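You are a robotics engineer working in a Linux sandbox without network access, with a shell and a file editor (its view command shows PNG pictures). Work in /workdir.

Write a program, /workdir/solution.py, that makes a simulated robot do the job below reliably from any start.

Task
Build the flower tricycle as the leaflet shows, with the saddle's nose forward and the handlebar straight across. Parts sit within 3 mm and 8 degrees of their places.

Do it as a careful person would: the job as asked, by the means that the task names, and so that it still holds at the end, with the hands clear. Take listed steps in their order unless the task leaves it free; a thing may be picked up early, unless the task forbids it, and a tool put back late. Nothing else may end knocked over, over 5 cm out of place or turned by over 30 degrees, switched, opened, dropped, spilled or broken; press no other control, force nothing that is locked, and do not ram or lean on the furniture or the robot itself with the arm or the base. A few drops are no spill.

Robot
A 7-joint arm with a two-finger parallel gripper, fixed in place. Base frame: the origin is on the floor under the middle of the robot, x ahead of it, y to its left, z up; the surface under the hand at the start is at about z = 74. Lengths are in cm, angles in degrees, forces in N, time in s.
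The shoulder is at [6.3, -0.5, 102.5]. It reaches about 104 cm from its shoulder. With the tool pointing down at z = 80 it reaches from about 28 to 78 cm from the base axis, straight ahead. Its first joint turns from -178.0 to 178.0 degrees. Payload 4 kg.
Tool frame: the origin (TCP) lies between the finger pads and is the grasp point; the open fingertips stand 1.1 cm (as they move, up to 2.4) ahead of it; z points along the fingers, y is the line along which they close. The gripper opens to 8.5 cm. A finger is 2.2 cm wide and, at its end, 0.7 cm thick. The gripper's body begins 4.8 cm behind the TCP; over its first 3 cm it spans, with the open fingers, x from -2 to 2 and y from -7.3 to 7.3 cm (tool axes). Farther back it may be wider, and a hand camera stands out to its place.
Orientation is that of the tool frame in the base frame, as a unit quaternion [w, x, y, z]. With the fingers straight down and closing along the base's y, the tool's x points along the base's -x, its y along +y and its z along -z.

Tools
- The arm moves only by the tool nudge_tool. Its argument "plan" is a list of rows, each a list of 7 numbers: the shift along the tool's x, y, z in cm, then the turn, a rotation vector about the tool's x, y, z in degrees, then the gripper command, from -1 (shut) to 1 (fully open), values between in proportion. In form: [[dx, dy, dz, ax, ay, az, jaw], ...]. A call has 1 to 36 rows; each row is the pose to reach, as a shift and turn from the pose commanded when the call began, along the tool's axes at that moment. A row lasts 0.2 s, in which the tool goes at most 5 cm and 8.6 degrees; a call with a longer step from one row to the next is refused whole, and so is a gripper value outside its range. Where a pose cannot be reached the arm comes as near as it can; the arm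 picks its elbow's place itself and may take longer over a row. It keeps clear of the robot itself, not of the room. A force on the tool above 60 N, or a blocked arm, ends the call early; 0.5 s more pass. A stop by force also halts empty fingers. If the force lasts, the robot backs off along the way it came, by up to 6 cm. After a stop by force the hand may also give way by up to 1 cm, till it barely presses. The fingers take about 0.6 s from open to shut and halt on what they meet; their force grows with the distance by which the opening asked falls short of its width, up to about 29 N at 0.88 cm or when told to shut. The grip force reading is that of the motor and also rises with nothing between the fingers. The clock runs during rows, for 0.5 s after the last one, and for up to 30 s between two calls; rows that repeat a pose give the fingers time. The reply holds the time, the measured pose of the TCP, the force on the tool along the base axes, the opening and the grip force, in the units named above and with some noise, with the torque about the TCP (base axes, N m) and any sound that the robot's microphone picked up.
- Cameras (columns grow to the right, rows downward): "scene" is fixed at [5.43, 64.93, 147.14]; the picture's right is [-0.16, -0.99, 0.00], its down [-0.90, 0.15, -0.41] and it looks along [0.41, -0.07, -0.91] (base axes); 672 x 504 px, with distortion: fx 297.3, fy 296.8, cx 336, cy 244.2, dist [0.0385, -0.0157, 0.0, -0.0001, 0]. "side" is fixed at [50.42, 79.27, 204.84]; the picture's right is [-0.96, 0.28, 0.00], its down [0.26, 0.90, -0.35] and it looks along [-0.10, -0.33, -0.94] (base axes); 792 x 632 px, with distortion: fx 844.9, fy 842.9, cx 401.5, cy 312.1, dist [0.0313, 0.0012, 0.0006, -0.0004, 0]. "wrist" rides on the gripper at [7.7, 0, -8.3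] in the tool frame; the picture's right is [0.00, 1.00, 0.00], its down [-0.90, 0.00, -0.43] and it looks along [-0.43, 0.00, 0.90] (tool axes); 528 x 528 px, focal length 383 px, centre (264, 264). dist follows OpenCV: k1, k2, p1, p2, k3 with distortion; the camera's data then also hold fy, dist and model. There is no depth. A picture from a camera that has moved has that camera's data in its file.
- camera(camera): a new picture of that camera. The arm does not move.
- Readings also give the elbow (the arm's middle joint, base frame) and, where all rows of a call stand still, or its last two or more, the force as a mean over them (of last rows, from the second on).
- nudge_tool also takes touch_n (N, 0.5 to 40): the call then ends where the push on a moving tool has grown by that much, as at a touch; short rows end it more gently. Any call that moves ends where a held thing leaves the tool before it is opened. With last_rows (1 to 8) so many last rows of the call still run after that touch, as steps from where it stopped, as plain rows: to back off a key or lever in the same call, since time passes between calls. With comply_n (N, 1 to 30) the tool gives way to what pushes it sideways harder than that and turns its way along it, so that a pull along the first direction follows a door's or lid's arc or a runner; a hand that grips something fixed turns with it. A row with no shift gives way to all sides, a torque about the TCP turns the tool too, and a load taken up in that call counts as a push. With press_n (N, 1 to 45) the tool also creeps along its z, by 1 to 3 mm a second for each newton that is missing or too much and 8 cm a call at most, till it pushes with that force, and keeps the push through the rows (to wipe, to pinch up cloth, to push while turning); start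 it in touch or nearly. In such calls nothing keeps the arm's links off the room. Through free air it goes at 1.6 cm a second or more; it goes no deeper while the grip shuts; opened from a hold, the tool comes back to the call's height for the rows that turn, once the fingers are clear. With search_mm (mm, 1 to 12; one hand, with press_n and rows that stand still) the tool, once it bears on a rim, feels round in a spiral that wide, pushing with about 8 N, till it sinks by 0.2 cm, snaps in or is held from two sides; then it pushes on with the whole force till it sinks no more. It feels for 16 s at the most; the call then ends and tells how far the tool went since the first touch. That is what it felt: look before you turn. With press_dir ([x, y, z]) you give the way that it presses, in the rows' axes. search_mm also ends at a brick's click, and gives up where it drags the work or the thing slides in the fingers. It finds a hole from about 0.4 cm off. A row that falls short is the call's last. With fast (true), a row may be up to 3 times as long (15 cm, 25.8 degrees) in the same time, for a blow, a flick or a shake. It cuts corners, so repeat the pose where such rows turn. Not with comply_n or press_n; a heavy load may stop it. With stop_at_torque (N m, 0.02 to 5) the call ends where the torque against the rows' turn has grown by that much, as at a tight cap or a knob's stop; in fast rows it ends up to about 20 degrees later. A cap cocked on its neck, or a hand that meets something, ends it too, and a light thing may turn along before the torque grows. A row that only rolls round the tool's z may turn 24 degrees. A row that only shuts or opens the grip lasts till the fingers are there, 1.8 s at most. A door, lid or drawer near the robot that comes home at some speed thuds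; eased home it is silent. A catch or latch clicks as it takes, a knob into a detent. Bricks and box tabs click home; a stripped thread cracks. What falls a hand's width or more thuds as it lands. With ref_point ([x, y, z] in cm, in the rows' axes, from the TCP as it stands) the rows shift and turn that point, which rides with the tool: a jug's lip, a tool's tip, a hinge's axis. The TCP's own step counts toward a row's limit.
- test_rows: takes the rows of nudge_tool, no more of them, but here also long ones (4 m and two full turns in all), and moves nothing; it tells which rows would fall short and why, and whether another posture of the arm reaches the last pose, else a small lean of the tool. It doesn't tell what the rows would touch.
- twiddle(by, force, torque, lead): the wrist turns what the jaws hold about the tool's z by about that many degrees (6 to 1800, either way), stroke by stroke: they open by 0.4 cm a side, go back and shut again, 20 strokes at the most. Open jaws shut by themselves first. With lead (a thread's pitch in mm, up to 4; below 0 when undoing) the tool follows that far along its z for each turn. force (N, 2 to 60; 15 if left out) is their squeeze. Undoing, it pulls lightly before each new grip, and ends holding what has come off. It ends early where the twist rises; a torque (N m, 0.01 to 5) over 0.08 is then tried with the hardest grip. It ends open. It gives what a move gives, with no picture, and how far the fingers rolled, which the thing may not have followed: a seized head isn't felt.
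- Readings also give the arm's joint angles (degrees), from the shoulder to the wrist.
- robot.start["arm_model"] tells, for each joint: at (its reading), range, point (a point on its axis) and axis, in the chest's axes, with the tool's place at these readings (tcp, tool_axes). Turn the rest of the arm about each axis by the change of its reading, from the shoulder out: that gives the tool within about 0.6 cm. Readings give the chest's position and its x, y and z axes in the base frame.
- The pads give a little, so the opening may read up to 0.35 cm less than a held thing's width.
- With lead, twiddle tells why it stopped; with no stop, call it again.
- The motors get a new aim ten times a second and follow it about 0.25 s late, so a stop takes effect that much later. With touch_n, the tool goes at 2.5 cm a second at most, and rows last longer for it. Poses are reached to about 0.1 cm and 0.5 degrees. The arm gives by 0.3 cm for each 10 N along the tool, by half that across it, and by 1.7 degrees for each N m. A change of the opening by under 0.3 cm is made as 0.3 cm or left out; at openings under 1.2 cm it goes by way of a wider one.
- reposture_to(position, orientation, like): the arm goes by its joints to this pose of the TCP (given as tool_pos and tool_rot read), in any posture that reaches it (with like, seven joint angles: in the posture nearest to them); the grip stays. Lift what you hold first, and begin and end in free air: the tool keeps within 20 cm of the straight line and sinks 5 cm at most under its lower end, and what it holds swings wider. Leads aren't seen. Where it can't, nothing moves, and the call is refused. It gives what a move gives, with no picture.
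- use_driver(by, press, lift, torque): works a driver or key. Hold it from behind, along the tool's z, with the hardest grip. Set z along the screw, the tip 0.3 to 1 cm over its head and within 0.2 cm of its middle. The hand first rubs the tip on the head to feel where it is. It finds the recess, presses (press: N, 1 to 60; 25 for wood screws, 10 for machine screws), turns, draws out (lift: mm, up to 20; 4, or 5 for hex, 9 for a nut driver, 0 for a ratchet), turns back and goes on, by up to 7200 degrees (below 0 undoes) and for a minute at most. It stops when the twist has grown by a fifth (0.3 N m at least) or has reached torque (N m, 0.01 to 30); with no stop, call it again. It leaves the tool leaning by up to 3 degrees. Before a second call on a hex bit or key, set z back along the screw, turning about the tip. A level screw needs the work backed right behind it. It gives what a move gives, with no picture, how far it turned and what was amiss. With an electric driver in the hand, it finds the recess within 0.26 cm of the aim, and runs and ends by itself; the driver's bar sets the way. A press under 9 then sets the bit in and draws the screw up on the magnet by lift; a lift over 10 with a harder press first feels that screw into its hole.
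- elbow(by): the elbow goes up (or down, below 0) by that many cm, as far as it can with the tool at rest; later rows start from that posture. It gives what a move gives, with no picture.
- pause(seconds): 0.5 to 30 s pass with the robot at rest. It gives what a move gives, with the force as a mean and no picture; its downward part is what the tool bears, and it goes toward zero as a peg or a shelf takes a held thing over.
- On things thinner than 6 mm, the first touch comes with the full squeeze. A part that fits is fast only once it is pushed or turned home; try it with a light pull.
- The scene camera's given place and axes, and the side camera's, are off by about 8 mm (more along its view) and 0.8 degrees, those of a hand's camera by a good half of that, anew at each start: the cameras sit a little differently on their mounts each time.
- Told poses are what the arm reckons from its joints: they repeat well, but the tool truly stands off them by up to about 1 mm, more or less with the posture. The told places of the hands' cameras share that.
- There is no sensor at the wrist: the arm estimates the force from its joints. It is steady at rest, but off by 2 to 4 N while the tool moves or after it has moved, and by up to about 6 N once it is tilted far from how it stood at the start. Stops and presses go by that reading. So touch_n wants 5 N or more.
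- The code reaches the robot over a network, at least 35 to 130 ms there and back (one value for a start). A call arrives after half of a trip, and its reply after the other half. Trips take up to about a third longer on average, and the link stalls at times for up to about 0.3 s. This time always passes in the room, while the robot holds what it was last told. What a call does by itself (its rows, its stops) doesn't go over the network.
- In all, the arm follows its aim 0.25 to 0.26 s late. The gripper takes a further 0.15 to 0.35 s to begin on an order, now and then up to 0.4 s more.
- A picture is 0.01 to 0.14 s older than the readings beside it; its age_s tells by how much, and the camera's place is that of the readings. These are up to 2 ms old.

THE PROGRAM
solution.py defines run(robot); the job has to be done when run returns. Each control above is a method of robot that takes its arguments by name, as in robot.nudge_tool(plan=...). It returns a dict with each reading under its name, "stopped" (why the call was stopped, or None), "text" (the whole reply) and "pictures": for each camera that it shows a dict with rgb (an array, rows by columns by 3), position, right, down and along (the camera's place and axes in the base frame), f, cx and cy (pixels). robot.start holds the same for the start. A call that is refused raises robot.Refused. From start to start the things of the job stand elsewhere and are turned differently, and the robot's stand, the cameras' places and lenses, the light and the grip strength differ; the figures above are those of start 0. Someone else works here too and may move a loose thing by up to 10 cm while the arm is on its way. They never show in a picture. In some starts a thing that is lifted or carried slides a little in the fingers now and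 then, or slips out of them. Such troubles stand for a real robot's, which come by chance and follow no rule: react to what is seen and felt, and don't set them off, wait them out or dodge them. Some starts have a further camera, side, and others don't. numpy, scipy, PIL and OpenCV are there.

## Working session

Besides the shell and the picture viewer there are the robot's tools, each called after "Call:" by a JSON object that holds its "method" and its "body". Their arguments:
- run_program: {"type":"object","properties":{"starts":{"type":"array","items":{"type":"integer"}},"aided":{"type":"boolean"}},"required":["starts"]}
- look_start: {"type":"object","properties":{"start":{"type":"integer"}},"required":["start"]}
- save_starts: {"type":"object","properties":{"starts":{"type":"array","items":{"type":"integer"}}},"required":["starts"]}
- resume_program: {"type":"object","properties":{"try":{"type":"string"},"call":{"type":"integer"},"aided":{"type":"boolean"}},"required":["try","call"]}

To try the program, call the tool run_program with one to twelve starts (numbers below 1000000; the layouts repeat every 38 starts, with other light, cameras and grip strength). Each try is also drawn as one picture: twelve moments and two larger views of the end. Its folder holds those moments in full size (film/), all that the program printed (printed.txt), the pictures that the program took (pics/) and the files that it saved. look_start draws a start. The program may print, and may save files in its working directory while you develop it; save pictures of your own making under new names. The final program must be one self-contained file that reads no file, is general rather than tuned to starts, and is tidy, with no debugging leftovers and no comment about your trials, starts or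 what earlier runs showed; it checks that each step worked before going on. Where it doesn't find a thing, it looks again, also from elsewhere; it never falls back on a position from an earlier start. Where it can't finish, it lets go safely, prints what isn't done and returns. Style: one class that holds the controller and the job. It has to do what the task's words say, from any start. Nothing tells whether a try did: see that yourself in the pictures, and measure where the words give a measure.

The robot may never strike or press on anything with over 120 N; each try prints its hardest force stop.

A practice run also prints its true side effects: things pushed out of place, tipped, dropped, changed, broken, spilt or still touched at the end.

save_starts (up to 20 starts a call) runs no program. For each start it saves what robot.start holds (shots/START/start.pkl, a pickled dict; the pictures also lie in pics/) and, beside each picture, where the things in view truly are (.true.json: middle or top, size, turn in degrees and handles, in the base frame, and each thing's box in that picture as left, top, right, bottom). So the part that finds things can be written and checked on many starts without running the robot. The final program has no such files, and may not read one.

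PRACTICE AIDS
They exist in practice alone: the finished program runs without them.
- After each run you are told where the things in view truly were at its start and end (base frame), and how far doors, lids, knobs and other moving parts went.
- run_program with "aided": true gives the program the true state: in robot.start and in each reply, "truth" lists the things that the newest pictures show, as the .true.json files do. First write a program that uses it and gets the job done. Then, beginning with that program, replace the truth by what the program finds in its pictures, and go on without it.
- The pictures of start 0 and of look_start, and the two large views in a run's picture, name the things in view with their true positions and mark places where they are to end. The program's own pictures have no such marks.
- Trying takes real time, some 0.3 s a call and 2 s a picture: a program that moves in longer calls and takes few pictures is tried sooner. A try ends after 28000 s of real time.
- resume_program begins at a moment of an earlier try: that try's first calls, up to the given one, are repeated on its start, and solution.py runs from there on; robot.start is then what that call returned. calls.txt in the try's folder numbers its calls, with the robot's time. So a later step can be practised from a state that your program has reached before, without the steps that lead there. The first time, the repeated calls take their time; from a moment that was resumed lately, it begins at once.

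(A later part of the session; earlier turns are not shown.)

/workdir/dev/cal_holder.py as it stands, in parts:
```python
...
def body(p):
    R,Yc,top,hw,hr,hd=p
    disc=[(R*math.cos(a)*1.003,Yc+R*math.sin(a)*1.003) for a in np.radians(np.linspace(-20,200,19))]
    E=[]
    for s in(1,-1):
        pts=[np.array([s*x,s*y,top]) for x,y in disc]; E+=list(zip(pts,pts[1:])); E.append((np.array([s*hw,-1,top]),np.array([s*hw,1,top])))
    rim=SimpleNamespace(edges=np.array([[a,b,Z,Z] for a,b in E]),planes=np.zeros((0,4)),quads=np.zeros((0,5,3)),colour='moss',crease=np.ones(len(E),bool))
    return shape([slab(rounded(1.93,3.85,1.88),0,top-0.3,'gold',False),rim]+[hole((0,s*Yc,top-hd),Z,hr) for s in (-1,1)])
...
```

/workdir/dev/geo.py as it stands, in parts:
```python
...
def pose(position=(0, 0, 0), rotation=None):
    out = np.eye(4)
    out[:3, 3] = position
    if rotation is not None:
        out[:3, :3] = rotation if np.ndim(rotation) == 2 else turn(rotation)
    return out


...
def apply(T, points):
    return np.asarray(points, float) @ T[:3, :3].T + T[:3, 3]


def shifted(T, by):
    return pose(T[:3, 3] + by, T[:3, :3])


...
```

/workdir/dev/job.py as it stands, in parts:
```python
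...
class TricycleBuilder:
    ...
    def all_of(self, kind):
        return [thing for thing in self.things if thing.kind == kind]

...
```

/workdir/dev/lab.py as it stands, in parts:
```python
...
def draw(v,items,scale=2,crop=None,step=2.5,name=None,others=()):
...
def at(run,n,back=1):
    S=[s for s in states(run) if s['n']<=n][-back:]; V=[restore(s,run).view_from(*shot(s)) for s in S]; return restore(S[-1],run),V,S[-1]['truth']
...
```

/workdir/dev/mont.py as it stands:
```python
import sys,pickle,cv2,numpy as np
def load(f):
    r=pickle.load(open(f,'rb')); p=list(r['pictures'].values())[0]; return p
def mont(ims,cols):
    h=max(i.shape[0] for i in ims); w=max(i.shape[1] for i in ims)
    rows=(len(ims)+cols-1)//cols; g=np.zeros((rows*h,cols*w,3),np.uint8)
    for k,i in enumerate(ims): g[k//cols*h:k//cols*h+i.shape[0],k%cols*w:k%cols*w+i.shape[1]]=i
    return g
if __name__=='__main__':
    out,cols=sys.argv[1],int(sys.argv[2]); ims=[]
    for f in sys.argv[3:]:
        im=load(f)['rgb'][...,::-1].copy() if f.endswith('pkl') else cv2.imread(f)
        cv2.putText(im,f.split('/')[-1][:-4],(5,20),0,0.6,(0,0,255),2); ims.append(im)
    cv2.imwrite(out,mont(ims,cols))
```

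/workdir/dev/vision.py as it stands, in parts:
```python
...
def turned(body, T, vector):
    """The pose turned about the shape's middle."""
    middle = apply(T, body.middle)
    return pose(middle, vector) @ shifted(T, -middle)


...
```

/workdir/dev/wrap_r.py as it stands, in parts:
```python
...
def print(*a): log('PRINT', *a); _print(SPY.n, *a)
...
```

```bash
cd /workdir; sh dev/L 016_start11 224 286 200; sh dev/L 016_start11 315 325 200
```

```text
224 nud 5 [41.13,10.02,92.23] F[-1.3,-0.8,0.0] w 3.91 26.8 
225 locate frame 2 moved [-0.01,-0.01,0.0,0.04,-0.04,-0.0] err [0.1,-0.01,-0.0] tilt 0/0
225 grip holder [0.0,0.0,-0.0,0.02,0.01,0.02] err [-0.29,-0.07,-0.48] tilt 0/4
226 nud 4 [41.11,10.0,87.29] F[-1.2,-0.9,0.4] w 3.91 26.5 
227 locate frame 3 moved [0.01,-0.0,-0.0,-0.0,-0.08,0.01] err [0.11,-0.01,-0.0] tilt 0/0
227 grip holder [0.0,-0.0,-0.0,-0.03,0.02,-0.05] err [-0.31,-0.09,-0.46] tilt 0/4
228 nud 2 [41.1,9.99,87.27] F[-1.1,-0.9,0.5] w 3.91 26.6 
229 nud 7 {'touch_n': 8} [41.06,9.99,86.46] F[0.2,-0.2,-0.5] w 3.91 26.6 stopped in row 6: TOUCH
230 locate frame 1 moved [-0.0,0.01,0.0,-0.01,0.09,-0.16] err [0.11,0.0,-0.0] tilt 0/0
230 grip holder [-0.0,0.0,-0.02,-0.31,-1.44,0.04] err [-0.32,-0.08,-0.52] tilt 1/3
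231 nud 4 {'touch_n': 8} [41.1,10.01,86.42] F[-0.2,0.2,-0.7] w 3.91 26.7 stopped in row 3: TOUCH
232 locate frame 1 moved [-0.01,0.01,-0.0,-0.02,0.11,-0.02] err [0.09,0.01,-0.0] tilt 0/0
232 grip holder [-0.04,-0.0,-0.02,0.15,-1.81,0.04] err [-0.3,-0.05,-0.46] tilt 2/2
233 nud 3 [41.1,10.0,87.73] F[-0.8,0.3,-0.7] w 3.91 26.0 
233 PRINT flower holder: the holder did not go in
233 PLAN flower holder to flower holder cost 0.1 w 4.0 7 7 cpu 0
234 nud 3 [41.03,9.95,97.19] F[0.1,-0.8,-1.2] w 3.91 26.3 
235 rep 0 [41.04,9.99,99.64] F[-0.5,-0.3,-2.3] w 3.91 26.5 [ 15 6 -2 110 2 57 -11]
236 locate frame 1 moved [-0.01,0.01,0.0,-0.02,-0.01,0.18] err [0.08,0.02,-0.0] tilt 0/0
236 grip holder [0.0,-0.0,-0.0,0.23,0.02,0.02] err [-0.28,-0.03,-0.47] tilt 0/4
237 nud 5 [41.02,9.98,92.15] F[-0.6,0.7,-0.7] w 3.91 26.7 
238 locate frame 2 moved [0.02,-0.01,0.0,-0.0,-0.06,0.11] err [0.1,0.0,-0.0] tilt 0/0
238 grip holder [-0.0,0.0,-0.0,0.03,-0.07,0.02] err [-0.26,-0.08,-0.5] tilt 0/4
239 nud 4 [40.94,10.06,87.19] F[-0.1,-1.6,-0.5] w 3.91 27.1 
240 locate frame 3 moved [0.01,-0.0,-0.0,0.08,-0.24,-0.0] err [0.11,-0.0,-0.0] tilt 0/0
240 grip holder [0.03,-0.01,-0.01,-0.12,-0.55,-0.61] err [-0.32,-0.01,-0.45] tilt 1/4
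241 nud 2 [40.99,9.96,87.23] F[-0.2,0.7,-0.7] w 3.91 26.7 
242 nud 7 {'touch_n': 8} [40.96,9.95,86.4] F[-1.4,-0.6,-1.1] w 3.91 26.6 stopped in row 6: TOUCH
243 locate frame 1 moved [-0.02,0.01,-0.0,-0.06,0.27,-0.29] err [0.09,0.01,-0.0] tilt 0/0
243 grip holder [-0.01,-0.01,-0.01,0.58,-1.53,-0.05] err [-0.31,-0.05,-0.52] tilt 1/4
244 nud 4 {'touch_n': 8} [41.01,9.96,86.36] F[-0.6,-0.5,0.5] w 3.91 26.6 stopped in row 3: TOUCH
245 locate frame 1 moved [-0.01,0.01,0.0,-0.01,-0.07,0.12] err [0.08,0.02,-0.0] tilt 0/0
245 grip holder [-0.0,0.03,-0.03,-0.73,-2.84,0.59] err [-0.26,-0.07,-0.54] tilt 4/2
246 nud 3 [40.98,9.97,87.61] F[0.0,-1.2,-1.8] w 3.91 26.0 
246 PRINT flower holder: the holder did not go in
246 PLAN flower holder to flower holder cost 0.6 w 4.0 12 12 cpu 0
247 nud 3 [40.92,9.97,97.25] F[0.9,-0.1,-1.3] w 3.91 26.7 
248 rep 0 [40.77,9.98,99.67] F[-1.0,-0.9,-1.4] w 3.91 26.2 [ 16 3 -2 115 4 50 -13]
249 locate frame 1 moved [0.0,-0.05,0.0,-0.02,0.06,0.01] err [0.09,-0.03,-0.0] tilt 0/0
249 grip holder [-0.0,0.0,0.0,0.03,-0.09,0.01] err [-0.22,-0.06,-0.55] tilt 0/5
250 nud 5 [40.81,9.96,92.2] F[-0.8,1.0,-1.2] w 3.91 26.8 
251 locate frame 2 moved [-0.0,0.02,0.0,0.05,0.01,-0.02] err [0.09,-0.01,-0.0] tilt 0/0
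251 grip holder [0.02,-0.0,-0.03,-0.2,0.1,-0.21] err [-0.21,-0.06,-0.51] tilt 0/5
252 nud 4 [40.73,9.95,87.21] F[-0.4,-0.7,-1.9] w 3.91 26.9 
253 locate frame 3 moved [0.01,0.01,0.0,0.08,-0.14,0.02] err [0.09,-0.0,0.0] tilt 0/0
253 grip holder [0.01,0.01,-0.02,-0.23,0.13,-0.09] err [-0.24,-0.05,-0.46] tilt 0/5
254 nud 2 [40.85,9.84,87.12] F[-0.5,-0.3,-1.1] w 3.91 26.2 
255 nud 7 {'touch_n': 8} [40.85,9.95,86.36] F[-0.7,0.2,-1.1] w 3.91 26.5 stopped in row 6: TOUCH
256 locate frame 1 moved [-0.01,-0.0,-0.0,0.02,0.03,0.01] err [0.08,-0.0,-0.0] tilt 0/0
256 grip holder [-0.03,-0.0,0.02,0.2,-1.8,0.27] err [-0.29,-0.04,-0.55] tilt 2/4
257 nud 4 {'touch_n': 8} [40.86,9.97,86.35] F[-0.9,-0.9,-1.1] w 3.91 26.6 stopped in row 3: TOUCH
258 locate frame 1 moved [0.02,0.0,-0.0,-0.06,-0.07,-0.03] err [0.1,0.0,-0.0] tilt 0/0
258 grip holder [0.16,-0.0,-0.2,0.01,-0.08,-0.38] err [-0.13,-0.01,-0.35] tilt 1/3
259 nud 3 [40.81,9.91,87.45] F[-1.0,-2.0,-1.9] w 3.91 26.5 
259 PRINT flower holder: the holder did not go in
259 PLAN flower holder to flower holder cost 1.0 w 4.0 14 14 cpu 0
260 nud 3 [40.75,9.88,96.78] F[-0.8,-0.2,-2.0] w 3.91 26.2 
261 rep 0 [40.94,9.96,99.61] F[-0.2,0.0,-1.0] w 3.91 26.5 [-15 26 -44 92 13 82 156]
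262 locate frame 1 moved [-0.05,0.0,-0.0,-0.08,0.22,0.01] err [0.05,0.0,-0.0] tilt 0/0
262 grip holder [-0.08,-0.0,0.47,0.14,1.73,0.08] err [0.18,0.06,-0.33] tilt 2/5
263 nud 5 [40.87,9.93,92.42] F[-0.9,-0.5,-0.7] w 3.91 26.4 
264 locate frame 2 moved [0.0,0.01,0.01,0.02,0.04,-0.03] err [0.05,0.01,0.01] tilt 0/0
264 grip holder [-0.0,0.0,0.0,0.03,-0.05,-0.04] err [0.17,0.04,-0.3] tilt 0/3
265 nud 4 [40.91,9.97,87.46] F[-0.5,-1.4,0.1] w 3.91 26.2 
266 locate frame 3 moved [-0.02,-0.0,-0.0,-0.04,0.07,-0.03] err [0.04,0.01,0.0] tilt 0/0
266 grip holder [-0.0,0.0,0.0,0.01,0.01,-0.05] err [0.17,0.06,-0.31] tilt 0/3
267 nud 2 [40.91,9.96,87.48] F[-0.5,-1.3,0.1] w 3.91 26.7 
268 nud 7 {'touch_n': 8} [41.0,9.97,85.95] F[1.2,-1.8,2.0] w 3.91 26.3 
269 locate frame 1 moved [-0.06,-0.0,-0.0,-0.02,-0.04,-0.02] err [0.08,0.01,-0.0] tilt 0/0
269 grip holder [0.0,-0.0,-0.0,0.01,0.03,-0.02] err [0.21,0.08,-0.3] tilt 0/3
270 nud 3 [40.87,9.94,85.79] F[0.9,-1.1,0.3] w 4.93 0.1 
271 nud 6 [42.0,10.03,90.71] F[-0.1,-0.9,-0.5] w 4.93 0.1 
272 locate frame 1 moved [-0.01,0.03,0.02,-0.07,-0.1,0.19] err [0.07,0.04,0.02] tilt 0/0
272 MOUNTED flower holder 1 True [0.02,0.06,-0.1,1.0] err [0.01,0.05,-0.09] tilt 1/0
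272 PLAN left rose to left rose cost 0.7 w 3.4 0 0 cpu 5
273 nud 2 [41.94,10.03,95.6] F[0.1,-1.2,-0.4] w 4.93 0.1 
274 rep 0 [67.42,-18.26,95.46] F[-0.6,-0.3,-0.3] w 4.93 0.1 [-16 51 2 44 -1 86 7]
275 nud 3 [67.42,-18.26,95.44] F[-0.6,-0.3,-0.4] w 8.53 0.2 
276 locate rose 1 moved [-0.01,-0.05,0.0,-0.01,0.04,-0.0] err [0.1,0.05,-0.0] tilt 0/0
277 nud 5 [66.69,-22.26,84.13] F[-1.5,0.0,-1.6] w 4.52 0.2 
278 locate rose 2 moved [0.0,0.01,0.01,0.07,0.11,0.0] err [0.1,0.06,0.0] tilt 0/0
279 nud 11 {'touch_n': 9} [66.73,-22.24,79.13] F[0.5,0.3,-0.7] w 4.52 0.1 
281 nud 3 [66.74,-22.23,79.18] F[-0.6,0.1,1.5] w 3.26 26.7 
282 nud 5 [66.69,-22.24,82.12] F[-0.1,0.4,-1.0] w 2.31 0.1 stopped in row 5: the held thing left the tool
282 PRINT left rose: the rose left the fingers
283 nud 3 [66.7,-22.25,82.14] F[-0.1,0.5,-1.2] w 8.53 0.1 
284 nud 4 [66.7,-22.23,95.46] F[0.0,-0.3,-0.2] w 8.53 0.0 
285 rep 0 [55.51,-18.52,106.91] F[-1.3,-0.5,-0.3] w 8.53 0.1 [-21 10 1 100 -4 39 6]
286 PLAN left rose to left rose cost 0.7 w 3.4 0 0 cpu 4
316 nud 3 [68.19,-22.97,77.61] F[-0.7,-0.4,-0.7] w 3.33 25.4 
317 nud 5 [68.24,-23.03,80.54] F[-0.7,-0.7,-1.7] w 3.33 25.6 
318 nud 5 [68.21,-23.01,96.52] F[-0.5,-0.1,-3.0] w 3.33 25.8 
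318 REFUSED reposture_to it found no way there; nothing moved
319 rep 0 [52.47,-19.93,113.62] F[-0.3,-1.5,-0.8] w 3.33 26.0 [-28 15 1 75 -10 75 26]
320 rep 0 [54.91,20.22,120.32] F[0.3,0.6,0.6] w 3.33 25.4 [-10 16 -15 74 -35 75 36]
321 rep 0 [31.57,48.43,133.91] F[3.0,3.2,-1.0] w 3.26 24.3 [ 11 16 -27 75 -63 75 48]
321 REFUSED reposture_to it found no way there; nothing moved
321 PRINT right rose: the arm found no way to a pose
321 PLAN right rose to table cost 3.5 w 3.4 20 14 cpu 27
321 REFUSED reposture_to it found no way there; nothing moved
322 rep 0 [35.09,51.17,116.41] F[1.8,0.9,1.1] w 3.26 23.9 [ 31 34 -16 57 -37 86 84]
323 rep 0 [36.81,51.8,99.66] F[-0.6,-0.4,0.0] w 3.26 24.7 [ 52 51 -3 39 -10 98 119]
324 grip rose [-0.77,0.01,1.28,-0.11,23.02,-0.83] err [0.37,-0.01,-1.64] tilt 41/64
325 nud 8 [34.97,52.15,78.97] F[-1.5,-0.7,-1.7] w 3.26 24.3 
```

```bash
cd /workdir; sh dev/L 016_start11 300 316 200;  sh dev/L 016_start11 326 352 200 | grep -E "PLAN|grip|MOUNT|PRINT|rep|touch" | head -30; cat dev/v.py dev/z.py dev/t14.py; rm -f /tmp/v.png; python3 dev/v.py 016_start11 220 223 227 262 324
```

```text
300 nud 4 [42.76,10.17,90.83] F[-0.4,-0.7,-0.5] w 3.26 27.1 
301 locate frame 3 moved [-0.01,0.01,0.0,0.07,-0.02,0.04] err [0.11,-0.05,-0.0] tilt 0/0
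301 grip rose [-0.0,0.02,0.01,-0.58,0.01,0.08] err [-0.02,-0.03,0.06] tilt 1/1
302 nud 2 [42.77,10.17,90.85] F[-0.3,-0.6,-0.8] w 3.26 27.1 
303 nud 10 {'touch_n': 8} [42.81,10.12,88.51] F[-1.7,-1.2,1.3] w 3.26 27.1 stopped in row 10: TOUCH
304 locate frame 1 moved [-0.02,0.01,-0.0,0.04,0.03,-0.05] err [0.09,-0.04,-0.0] tilt 0/0
304 grip rose [-0.0,-0.03,-0.02,0.3,-0.21,-0.63] err [-0.03,-0.06,0.05] tilt 0/1
305 nud 3 [42.81,10.12,88.52] F[-1.3,-1.3,-0.2] w 4.32 0.1 
306 nud 6 [42.96,10.09,93.54] F[-0.5,-0.9,-1.8] w 4.32 0.0 
307 locate frame 1 moved [0.0,0.0,0.01,-0.05,-0.02,0.03] err [0.1,-0.03,0.0] tilt 0/0
307 MOUNTED left rose 1 True [-0.01,-0.0,-0.02,0.8] err [-0.08,-0.04,-0.01] tilt 1/0
307 PLAN right rose to right rose cost 8.0 w 3.4 20 78 cpu 3
308 nud 1 [42.9,10.06,95.47] F[-0.7,-1.0,-0.8] w 4.32 0.1 
309 rep 0 [66.57,-27.77,95.85] F[-0.7,0.8,-1.2] w 4.32 0.1 [-34 48 -1 54 -19 72 29]
310 nud 3 [66.57,-27.77,95.85] F[-0.7,0.8,-1.2] w 8.53 0.1 
311 locate rose 1 moved [-0.0,0.08,-0.0,-0.35,0.1,0.75] err [0.02,0.03,-0.06] tilt 64/64
312 nud 6 [66.82,-23.97,82.29] F[-0.4,-0.5,-0.7] w 4.52 0.0 
313 locate rose 2 moved [0.01,-0.01,0.0,0.2,0.01,-0.39] err [0.03,0.01,-0.06] tilt 64/64
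314 nud 11 {'touch_n': 9} [68.19,-22.96,77.57] F[-1.0,-0.3,-0.8] w 4.52 0.0 
316 nud 3 [68.19,-22.97,77.61] F[-0.7,-0.4,-0.7] w 3.33 25.4 
326 nud 5 {'touch_n': 7} [34.95,52.07,78.35] F[0.1,-1.4,0.3] w 3.26 24.6 
328 PLAN right rose to right rose cost 1.9 w 3.4 37 -27 cpu 5
330 rep 0 [32.25,48.33,95.57] F[-0.9,-0.5,-0.7] w 4.32 0.1 [ 82 35 1 87 42 64 -109]
335 nud 11 {'touch_n': 9} [34.61,52.51,76.88] F[-1.2,-1.1,-0.8] w 4.52 0.1 
340 rep 0 [39.22,9.61,99.64] F[0.1,-0.3,-0.9] w 3.2 23.3 [ 9 21 -2 93 -5 84 -18]
341 grip rose [0.03,0.04,0.01,-0.16,1.2,0.11] err [0.03,-0.01,-0.12] tilt 9/8
343 grip rose [0.01,0.0,-0.01,0.05,0.17,0.06] err [-0.05,-0.01,-0.11] tilt 0/1
345 grip rose [0.0,0.0,-0.0,0.15,0.02,0.15] err [0.01,-0.01,-0.05] tilt 0/2
347 nud 10 {'touch_n': 8} [39.35,9.67,88.29] F[-1.0,0.0,5.9] w 3.2 22.7 
348 grip rose [-0.03,0.0,0.01,0.74,-0.78,-0.74] err [-0.01,-0.03,-0.09] tilt 1/1
351 MOUNTED right rose 1 True [0.0,0.01,-0.06,2.37] err [0.07,0.01,-0.09] tilt 2/0
351 PRINT saddle: there is no way to bring a saddle
351 PRINT saddle: there is no way to bring a saddle
351 PRINT saddle: there is no way to bring a saddle
351 PRINT saddle: there is no way to bring a saddle
351 PRINT saddle: there is no way to bring a saddle
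351 PRINT saddle: there is no way to bring a saddle
351 PRINT saddle: there is no way to bring a saddle
351 PRINT saddle: there is no way to bring a saddle
351 PRINT saddle: there is no way to bring a saddle
351 PRINT saddle: there is no way to bring a saddle
351 PRINT saddle: there is no way to bring a saddle
351 PRINT saddle: there is no way to bring a saddle
352 PRINT Not done: saddle, handlebar
# python3 dev/v.py run n1 n2 ... : overlays
exec(open('/workdir/dev/lab.py').read())
run=sys.argv[1]; ims=[]
for n in sys.argv[2:]:
    b,V,tr=at(run,int(n)); ims.append(scene(b,V[-1],scale=1 if len(sys.argv)>6 else 1.4,name=n,step=5))
cols=2 if len(ims)<=4 else 3
while len(ims)%cols: ims.append(ims[0]*0)
cv2.imwrite('/tmp/v.png',np.vstack([np.hstack(ims[i:i+cols]) for i in range(0,len(ims),cols)]))
# python3 dev/z.py run cx cy size n1 n2 ... : raw crop + overlay crop
exec(open('/workdir/dev/lab.py').read())
run=sys.argv[1]; cx,cy,sz=map(int,sys.argv[2:5]); ims=[]; sc=max(1,int(1500/len(sys.argv[5:])/sz)); sc=min(sc,int(560/sz))
for n in sys.argv[5:]:
    b,V,tr=at(run,int(n)); v=V[-1]
    im=scene(b,v,scale=sc,step=2); raw=cv2.resize(np.ascontiguousarray(v.rgb[...,::-1]),None,fx=sc,fy=sc,interpolation=cv2.INTER_CUBIC)
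    c=lambda a:np.ascontiguousarray(a[max(0,cy-sz//2)*sc:(cy+sz//2)*sc,max(0,cx-sz//2)*sc:(cx+sz//2)*sc])
    r=c(raw); cv2.putText(r,n,(5,20),0,0.6,(0,0,255),2); ims.append(np.vstack([r,c(im)]))
cv2.imwrite('/tmp/v.png',np.hstack(ims))
exec(open('/workdir/dev/lab.py').read())
ims=[]
for a in sys.argv[1:]:
    run,n=a.split(':'); b,V,tr=at(run,int(n)); v=V[-1]; f=b.all_of('frame')[0]
    j=b.judge(f.body,f.pose,V,RESTING,b.others(f),(8,5,3,2,2)); p=b.held; old=p.grip; seen=[v.in_hand]
    firm = fit(p.body, p.grip, seen, GRIPPED, (5, 3, 2, 2), expected=p.first_grip)
    starts = p.grip, climb(p.body, p.grip, seen, 0.35, 10, (Z, X))[1]
    L=[fit(p.body, T, seen, SLIPPED, (8, 5, 3, 2, 2)) for T in starts]
    print(a,'frame %.2f %.2f %.2f %.0f'%(j.share,j.colour,j.agreement,j.support))
    for x in [firm]+L: print('   ',difference(p.body,x.pose,old).round(2),'%.0f %.2f'%(x.support,x.agreement),np.round(likeness(p.body,x.pose,seen[0]),2))
    b.measure_grip(V); im=scene(b,v,scale=3,step=2.5)[250*3:500*3,180*3:345*3]; ims.append(im)
cv2.imwrite('/tmp/v.png',mont(ims,3))
```

View /tmp/v.png

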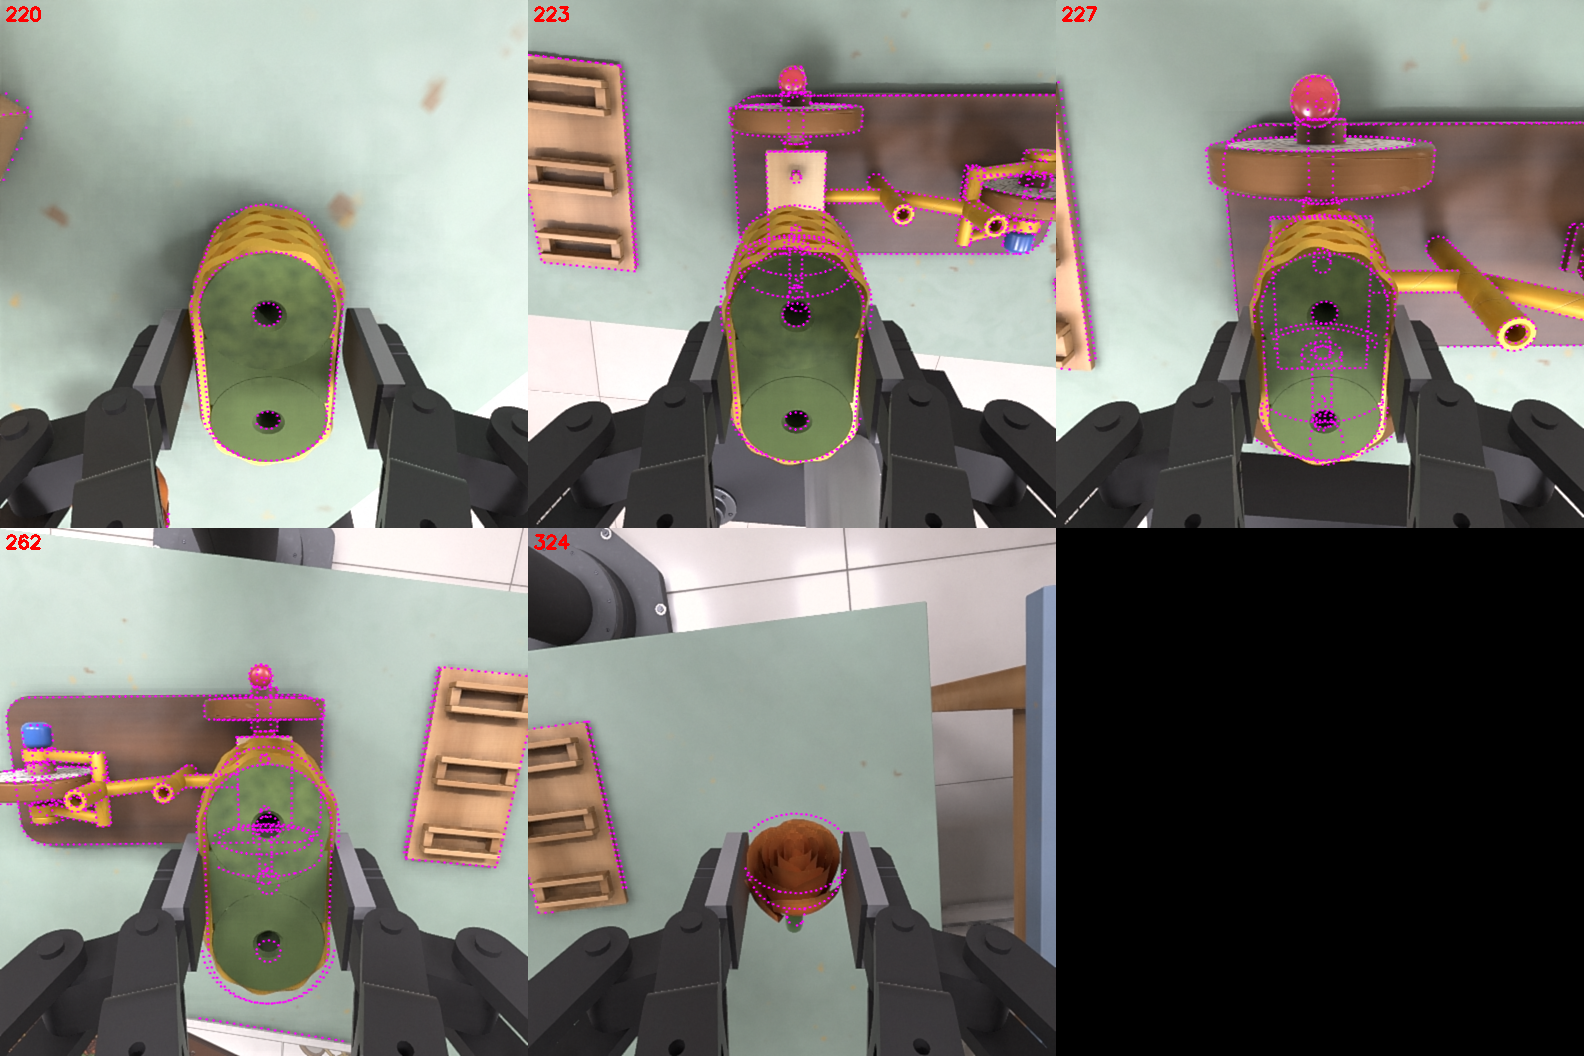

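```bash
cd /workdir; grep -E "grip holder|locate holder" runs/013_start18/log.txt runs/013_start11/log.txt | cut -c1-150 | head -14; sh dev/L 016_start11 211 223; cat > /tmp/a.py <<'E'
exec(open('/workdir/dev/lab.py').read())
ims=[]
for n in (220,223):
    b,V,tr=at('016_start11',n); v=V[-1]; t=[x for x in tr if 'holder' in x['name']][0]; print(t)
    h=b.all_of('holder')[0]; T=v.tool@h.grip if h is b.held else h.pose
    raw=cv2.resize(np.ascontiguousarray(v.rgb[...,::-1]),None,fx=3,fy=3,interpolation=cv2.INTER_CUBIC)[190*3:480*3,175*3:360*3]; ims.append(raw)
    if n==223:
        for s in (1,-1):
            A=turned(h.body,shifted(T,t['centre']-apply(T,h.body.middle)),v.tool[:3,1]*s*t['tilt']); w=SimpleNamespace(**{**vars(v),'blockers':v.blockers[:1]})
            ims.append(draw(w,[(h.body,A)],scale=3)[190*3:480*3,175*3:360*3])
cv2.imwrite('/tmp/v.png',cv2.resize(np.hstack(ims),None,fx=0.7,fy=0.7,interpolation=cv2.INTER_AREA))
E
python3 /tmp/a.py
```

```text
runs/013_start18/log.txt:254 530 locate holder 1 moved [0.1,-0.31,-0.0,-0.04,0.04,-0.73] err [0.13,-0.13,0.03] tilt 0/0
runs/013_start18/log.txt:256 532 locate holder 2 moved [-0.11,-0.05,0.02,0.11,-0.37,0.82] err [0.02,-0.18,0.05] tilt 0/0
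runs/013_start18/log.txt:263 544 grip holder [-0.0,0.01,-0.01,0.54,-0.31,0.5] err [0.06,-0.12,0.08] tilt 1/0
runs/013_start18/log.txt:265 546 grip holder [0.01,0.01,-0.01,-0.41,0.16,0.16] err [0.06,-0.2,0.13] tilt 0/1
runs/013_start18/log.txt:267 548 grip holder [0.01,0.0,-0.01,-0.0,0.07,-0.07] err [0.03,-0.13,0.12] tilt 0/0
runs/013_start18/log.txt:272 555 locate holder 1 moved [0.04,0.0,0.07,-0.98,-0.44,-0.43] err [0.09,-0.14,0.2] tilt 1/0
runs/013_start18/log.txt:285 584 locate holder 1 moved [-0.16,0.11,-0.01,-1.42,0.16,2.46] err [-0.07,-0.03,0.19] tilt 3/0
runs/013_start18/log.txt:287 586 locate holder 2 moved [-0.07,0.11,0.01,0.15,0.85,-1.95] err [-0.13,0.08,0.19] tilt 2/0
runs/013_start18/log.txt:289 587 locate holder 3 moved [-0.01,0.09,0.01,3.87,1.63,-2.56] err [-0.15,0.17,0.2] tilt 2/0
runs/013_start18/log.txt:338 706 locate holder 1 moved [0.13,-0.07,-0.01,0.85,0.91,0.44] err [-0.01,0.0,0.19] tilt 4/0
runs/013_start18/log.txt:340 707 locate holder 2 moved [0.05,-0.0,-0.04,0.89,-1.95,0.92] err [0.03,-0.0,0.15] tilt 3/0
runs/013_start18/log.txt:342 709 locate holder 3 moved [0.03,-0.03,-0.07,-0.96,-1.11,0.25] err [0.06,-0.03,0.08] tilt 2/0
runs/013_start11/log.txt:210 441 locate holder 1 moved [0.01,0.11,-0.01,0.05,0.0,-0.64] err [0.16,0.05,0.0] tilt 0/0
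runs/013_start11/log.txt:212 444 locate holder 2 moved [0.0,-0.02,-0.03,-0.11,0.36,0.17] err [0.16,0.02,-0.03] tilt 0/0
211 nud 3 [38.79,-9.77,95.8] F[1.0,0.2,-0.7] w 2.89 0.1 
212 rep 0 [30.1,-41.61,95.41] F[0.8,0.3,0.1] w 2.86 0.0 [-60 28 1 88 -1 65 7]
213 nud 3 [30.13,-41.58,95.42] F[0.8,0.4,0.2] w 8.53 0.1 
214 locate holder 1 moved [0.04,0.08,-0.01,-0.23,0.32,-0.2] err [0.08,-0.1,-0.0] tilt 0/0
215 nud 5 [33.34,-39.03,82.43] F[-1.7,0.2,-0.3] w 5.13 0.1 
216 locate holder 2 moved [0.03,-0.02,-0.01,-0.06,0.03,-0.11] err [0.11,-0.12,-0.02] tilt 0/0
217 nud 12 {'touch_n': 9} [33.39,-39.13,77.44] F[-0.7,-0.6,-0.4] w 5.13 0.1 
219 nud 3 [33.41,-39.15,77.49] F[-0.2,-0.6,0.7] w 3.91 27.0 
220 nud 5 [33.42,-39.08,80.47] F[0.0,-0.9,-0.8] w 3.91 26.3 
221 nud 5 [33.42,-39.05,96.52] F[0.1,-0.4,-1.5] w 3.91 26.9 
222 rep 0 [40.71,9.98,99.49] F[-1.0,-0.9,0.1] w 3.91 26.6 [ 14 10 -2 105 0 64 -9]
223 locate frame 1 moved [0.07,0.02,-0.01,0.13,0.04,0.09] err [0.11,-0.0,-0.0] tilt 0/0
223 grip holder [-0.45,0.01,0.52,0.57,-3.69,0.18] err [-0.33,-0.07,-0.43] tilt 4/1
{'name': 'woven flower holder', 'centre': [33.3, -39.0, 75.7], 'size': [4.1, 7.6, 3.4], 'yaw': 36.0, 'tilt': 0, 'foot_top_z': [74.0, 77.4]}
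{'name': 'woven flower holder', 'centre': [40.6, 10.0, 97.6], 'size': [4.1, 7.6, 3.4], 'yaw': 97.0, 'tilt': 1, 'foot_top_z': [95.9, 99.4]}
```

View /tmp/v.png

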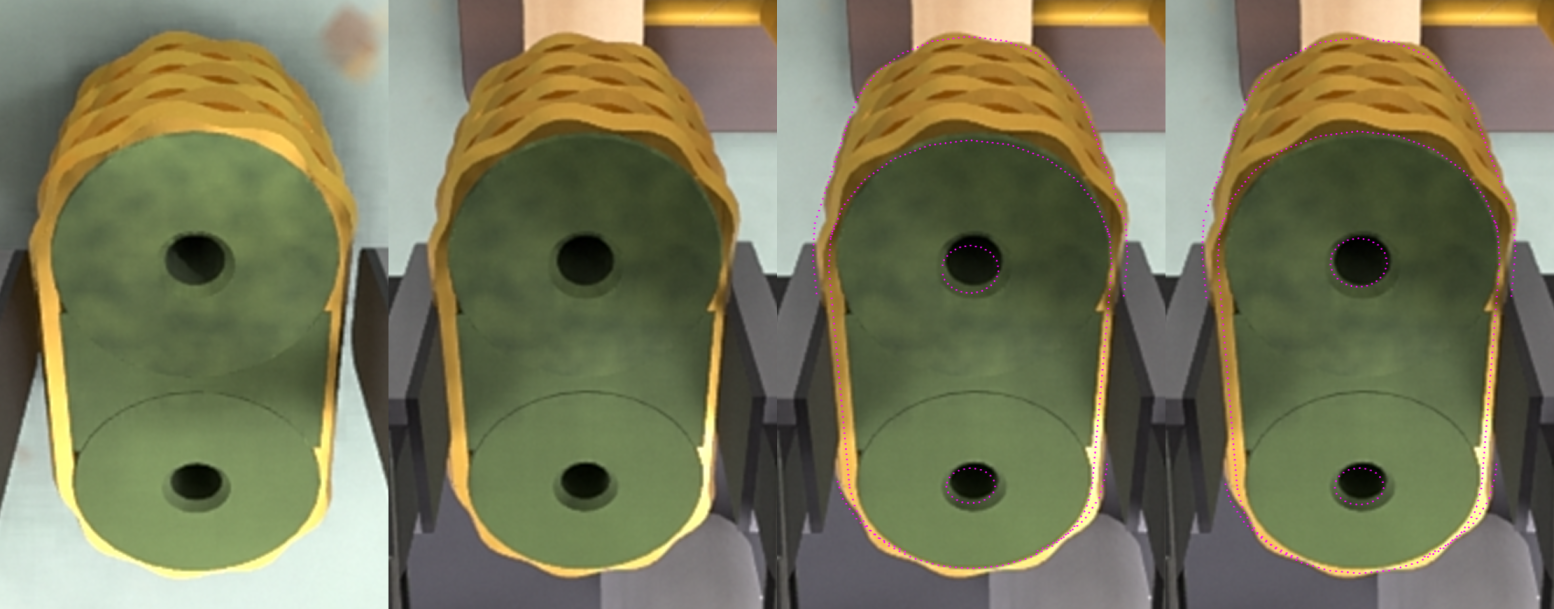

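```bash
cd /workdir; sort -n /tmp/p0.txt /tmp/p1.txt | awk '$1>13' | cut -c1-200; grep -E "grip (rose|holder)" runs/013_start18/log.txt runs/016_start11/log.txt | grep rose | cut -d: -f2 | cut -c1-120 | awk '{print $1}' | tr '\n' ' '; cat > /tmp/a.py <<'E'
exec(open('/workdir/dev/lab.py').read())
ims=[]
for run,n in [('016_start11',n) for n in (280,294,297,315,324,336,341,345)]:
    b,V,tr=at(run,n); v=V[-1]; P=v.tool[:3,3]; t=min([x for x in tr if 'rose' in x['name']],key=lambda x:np.linalg.norm(P-x['centre'])); print(n,t,b.width)
    h=min(b.all_of('rose'),key=lambda r:0 if r is b.held else np.linalg.norm(r.pose[:3,3]-P)); T=v.tool@h.grip if h is b.held else h.pose
    w=SimpleNamespace(**{**vars(v),'blockers':v.blockers[:1]})
    ims.append(draw(w,[(h.body,T)],scale=3)[260*3:450*3,195*3:335*3])
cv2.imwrite('/tmp/v.png',mont(ims,4))
E
python3 /tmp/a.py
```

```text
14 68s wh:4 wh:3(8,38) pi:6(-8,82)P1 pi:6(-8,82)P1 wh:2 ax:2 ho:1 ro:1 ro:3(30,-34) sa:7(-15,75)P1 ha:0
15 74s wh:3 wh:4(0,30) pi:6(-8,82)P1 pi:16A6(-8,83)P1 wh:2 ax:3 ho:1 ro:1 ro:1 sa:8(-15,75)P1 ha:0
16 53s wh:3 wh:3 pi:1 pi:12A7(-8,83)P1 wh:2 ax:2 ho:2 ro:1 ro:1 sa:7(-15,75)P1 ha:0
17 59s wh:3 wh:3 pi:1 pi:7(-8,82)P1 wh:2 ax:2 ho:1 ro:1 ro:1 sa:7(-15,75)P1 ha:0
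18 52s wh:4 wh:3 pi:6(-8,82)P2 pi:6(-8,82)P1 wh:2 ax:5 ho:1 ro:1 ro:1 sa:1 ha:0
19 50s wh:3(8,38) wh:3(8,38) pi:6(-8,83)P1 pi:12A6(-8,83)P1 wh:2 ax:2 ho:1 ro:1 ro:1 sa:7(23,-49)P1 ha:0
20 46s wh:3 wh:3(-8,-38) pi:6(-8,82)P1 pi:6(-8,82)P1 wh:2 ax:2 ho:1 ro:1 ro:1 sa:7(-15,75)P1 ha:0
21 61s wh:3 wh:3 pi:7(-8,82)P1 pi:10A6(-8,83)P1 wh:2 ax:2 ho:1 ro:1 ro:1 sa:7(-15,75)P1 ha:0
22 54s wh:3 wh:3 pi:6(-8,82)P1 pi:8(0,90)P1 wh:2 ax:2 ho:1 ro:1 ro:1 sa:11(-15,75)P1 ha:0
23 74s wh:4 wh:3 pi:6(-8,82)P1 pi:9(0,90)P1 wh:2 ax:3 ho:1 ro:1 ro:1 sa:8(-15,75)P1 ha:0
24 67s wh:3 wh:3 pi:6(-8,82)P1 pi:11A6(-8,83)P1 wh:2 ax:2 ho:1 ro:1 ro:1 sa:7(-15,75)P1 ha:0
25 48s wh:3 wh:3 pi:6(-8,82)P1 pi:6(-8,82)P1 wh:2 ax:2 ho:1 ro:1 ro:3(38,38) sa:7(-15,75)P1 ha:1
26 55s wh:3 wh:3(8,38) pi:7(-8,82)P1 pi:10A6(-8,83)P1 wh:2 ax:2 ho:1 ro:1 ro:1 sa:9A6(52,-38) ha:0
27 53s wh:3(8,38) wh:3(8,38) pi:7(52,-38)P2 pi:7(-8,82)P1 wh:2 ax:2 ho:1 ro:1 ro:1 sa:8(-30,60)P1 ha:0
28 58s wh:3 wh:3 pi:8(-8,82)P1 pi:10(0,90)P1 wh:2 ax:3 ho:1 ro:1 ro:4(13,63) sa:11(38,38)A7(-15,75)P1 ha:0
29 98s wh:3(-8,-38) wh:4 pi:6(-8,82)P1 pi:10A6(-8,83)P1 wh:2 ax:2 ho:1 ro:1 ro:18(-45,50)A7(-38,48) sa:7(-15,75)P1 ha:1
30 54s wh:3 wh:3 pi:7(-8,83)P1 pi:9(0,90)P1 wh:2 ax:2 ho:1 ro:1 ro:2(-30,34) sa:8(-15,75)P2 ha:0
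31 122s PULL4.4/2.0 wh:5 wh:3 pi:6(-8,82)P1 pi:10A6(-8,83)P1 wh:2 ax:2 ho:1 ro:1 ro:1 sa:8(-15,75)P1 ha:1
32 62s wh:3(8,38) wh:3 pi:6(-8,82)P1 pi:7A6(-8,83)P1 wh:2 ax:2 ho:1 ro:1 ro:1 sa:7(-15,75)P1 ha:0
33 157s wh:3(8,38) wh:4 pi:6(-8,82)P1 pi:NONE wh:2 ax:3 ho:1 ro:1 ro:11(52,-43)A7(-38,48) sa:7(-23,68)P1 ha:0
34 125s wh:4 wh:3 pi:6(-8,82)P1 pi:7A7(-8,83)P1 wh:2 ax:2 ho:1 ro:1 ro:1 sa:9A7(-15,75)P1 ha:1
35 47s wh:3 wh:3 pi:6(-8,82)P1 pi:6(-8,82)P1 wh:2 ax:2 ho:1 ro:1 ro:1 sa:8(-8,82)P1 ha:0
36 103s wh:3(8,38) wh:3 pi:7(-8,83)P1 pi:NONE wh:2 ax:3 ho:1 ro:1 ro:2(30,30) sa:9(-8,82)P1 ha:0
37 51s wh:3(8,38) wh:3 pi:7(-8,82)P1 pi:10A6(-8,83)P1 wh:2 ax:2 ho:2 ro:1 ro:1 sa:10(-15,75)P1 ha:0
285 287 289 320 338 340 342 297 299 301 304 324 341 343 345 348 280 {'name': 'orange paper rose', 'centre': [66.6, -22.3, 76.2], 'size': [3.6, 3.6, 4.4], 'yaw': 147.0, 'tilt': 0, 'foot_top_z': [74.0, 78.4]} 4.52
294 {'name': 'orange paper rose', 'centre': [34.2, -31.4, 76.2], 'size': [3.6, 3.6, 4.4], 'yaw': 177.0, 'tilt': 0, 'foot_top_z': [74.0, 78.4]} 4.52
297 {'name': 'orange paper rose', 'centre': [42.6, 10.2, 96.5], 'size': [3.6, 3.6, 4.4], 'yaw': -79.0, 'tilt': 0, 'foot_top_z': [94.2, 98.7]} 3.26
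315 {'name': 'orange paper rose', 'centre': [67.6, -22.4, 75.2], 'size': [3.6, 3.6, 4.4], 'yaw': 135.0, 'tilt': 64, 'foot_top_z': [72.3, 78.1]} 4.52
324 {'name': 'orange paper rose', 'centre': [37.5, 51.7, 97.4], 'size': [3.6, 3.6, 4.4], 'yaw': -46.0, 'tilt': 64, 'foot_top_z': [94.4, 100.4]} 3.26
336 {'name': 'orange paper rose', 'centre': [36.9, 52.1, 75.2], 'size': [3.6, 3.6, 4.4], 'yaw': -41.0, 'tilt': 64, 'foot_top_z': [72.3, 78.1]} 4.52
341 {'name': 'orange paper rose', 'centre': [39.1, 9.6, 96.8], 'size': [3.6, 3.6, 4.4], 'yaw': -23.0, 'tilt': 8, 'foot_top_z': [94.3, 99.3]} 3.2
345 {'name': 'orange paper rose', 'centre': [38.8, 9.7, 87.9], 'size': [3.6, 3.6, 4.4], 'yaw': -23.0, 'tilt': 2, 'foot_top_z': [85.6, 90.2]} 3.2
```

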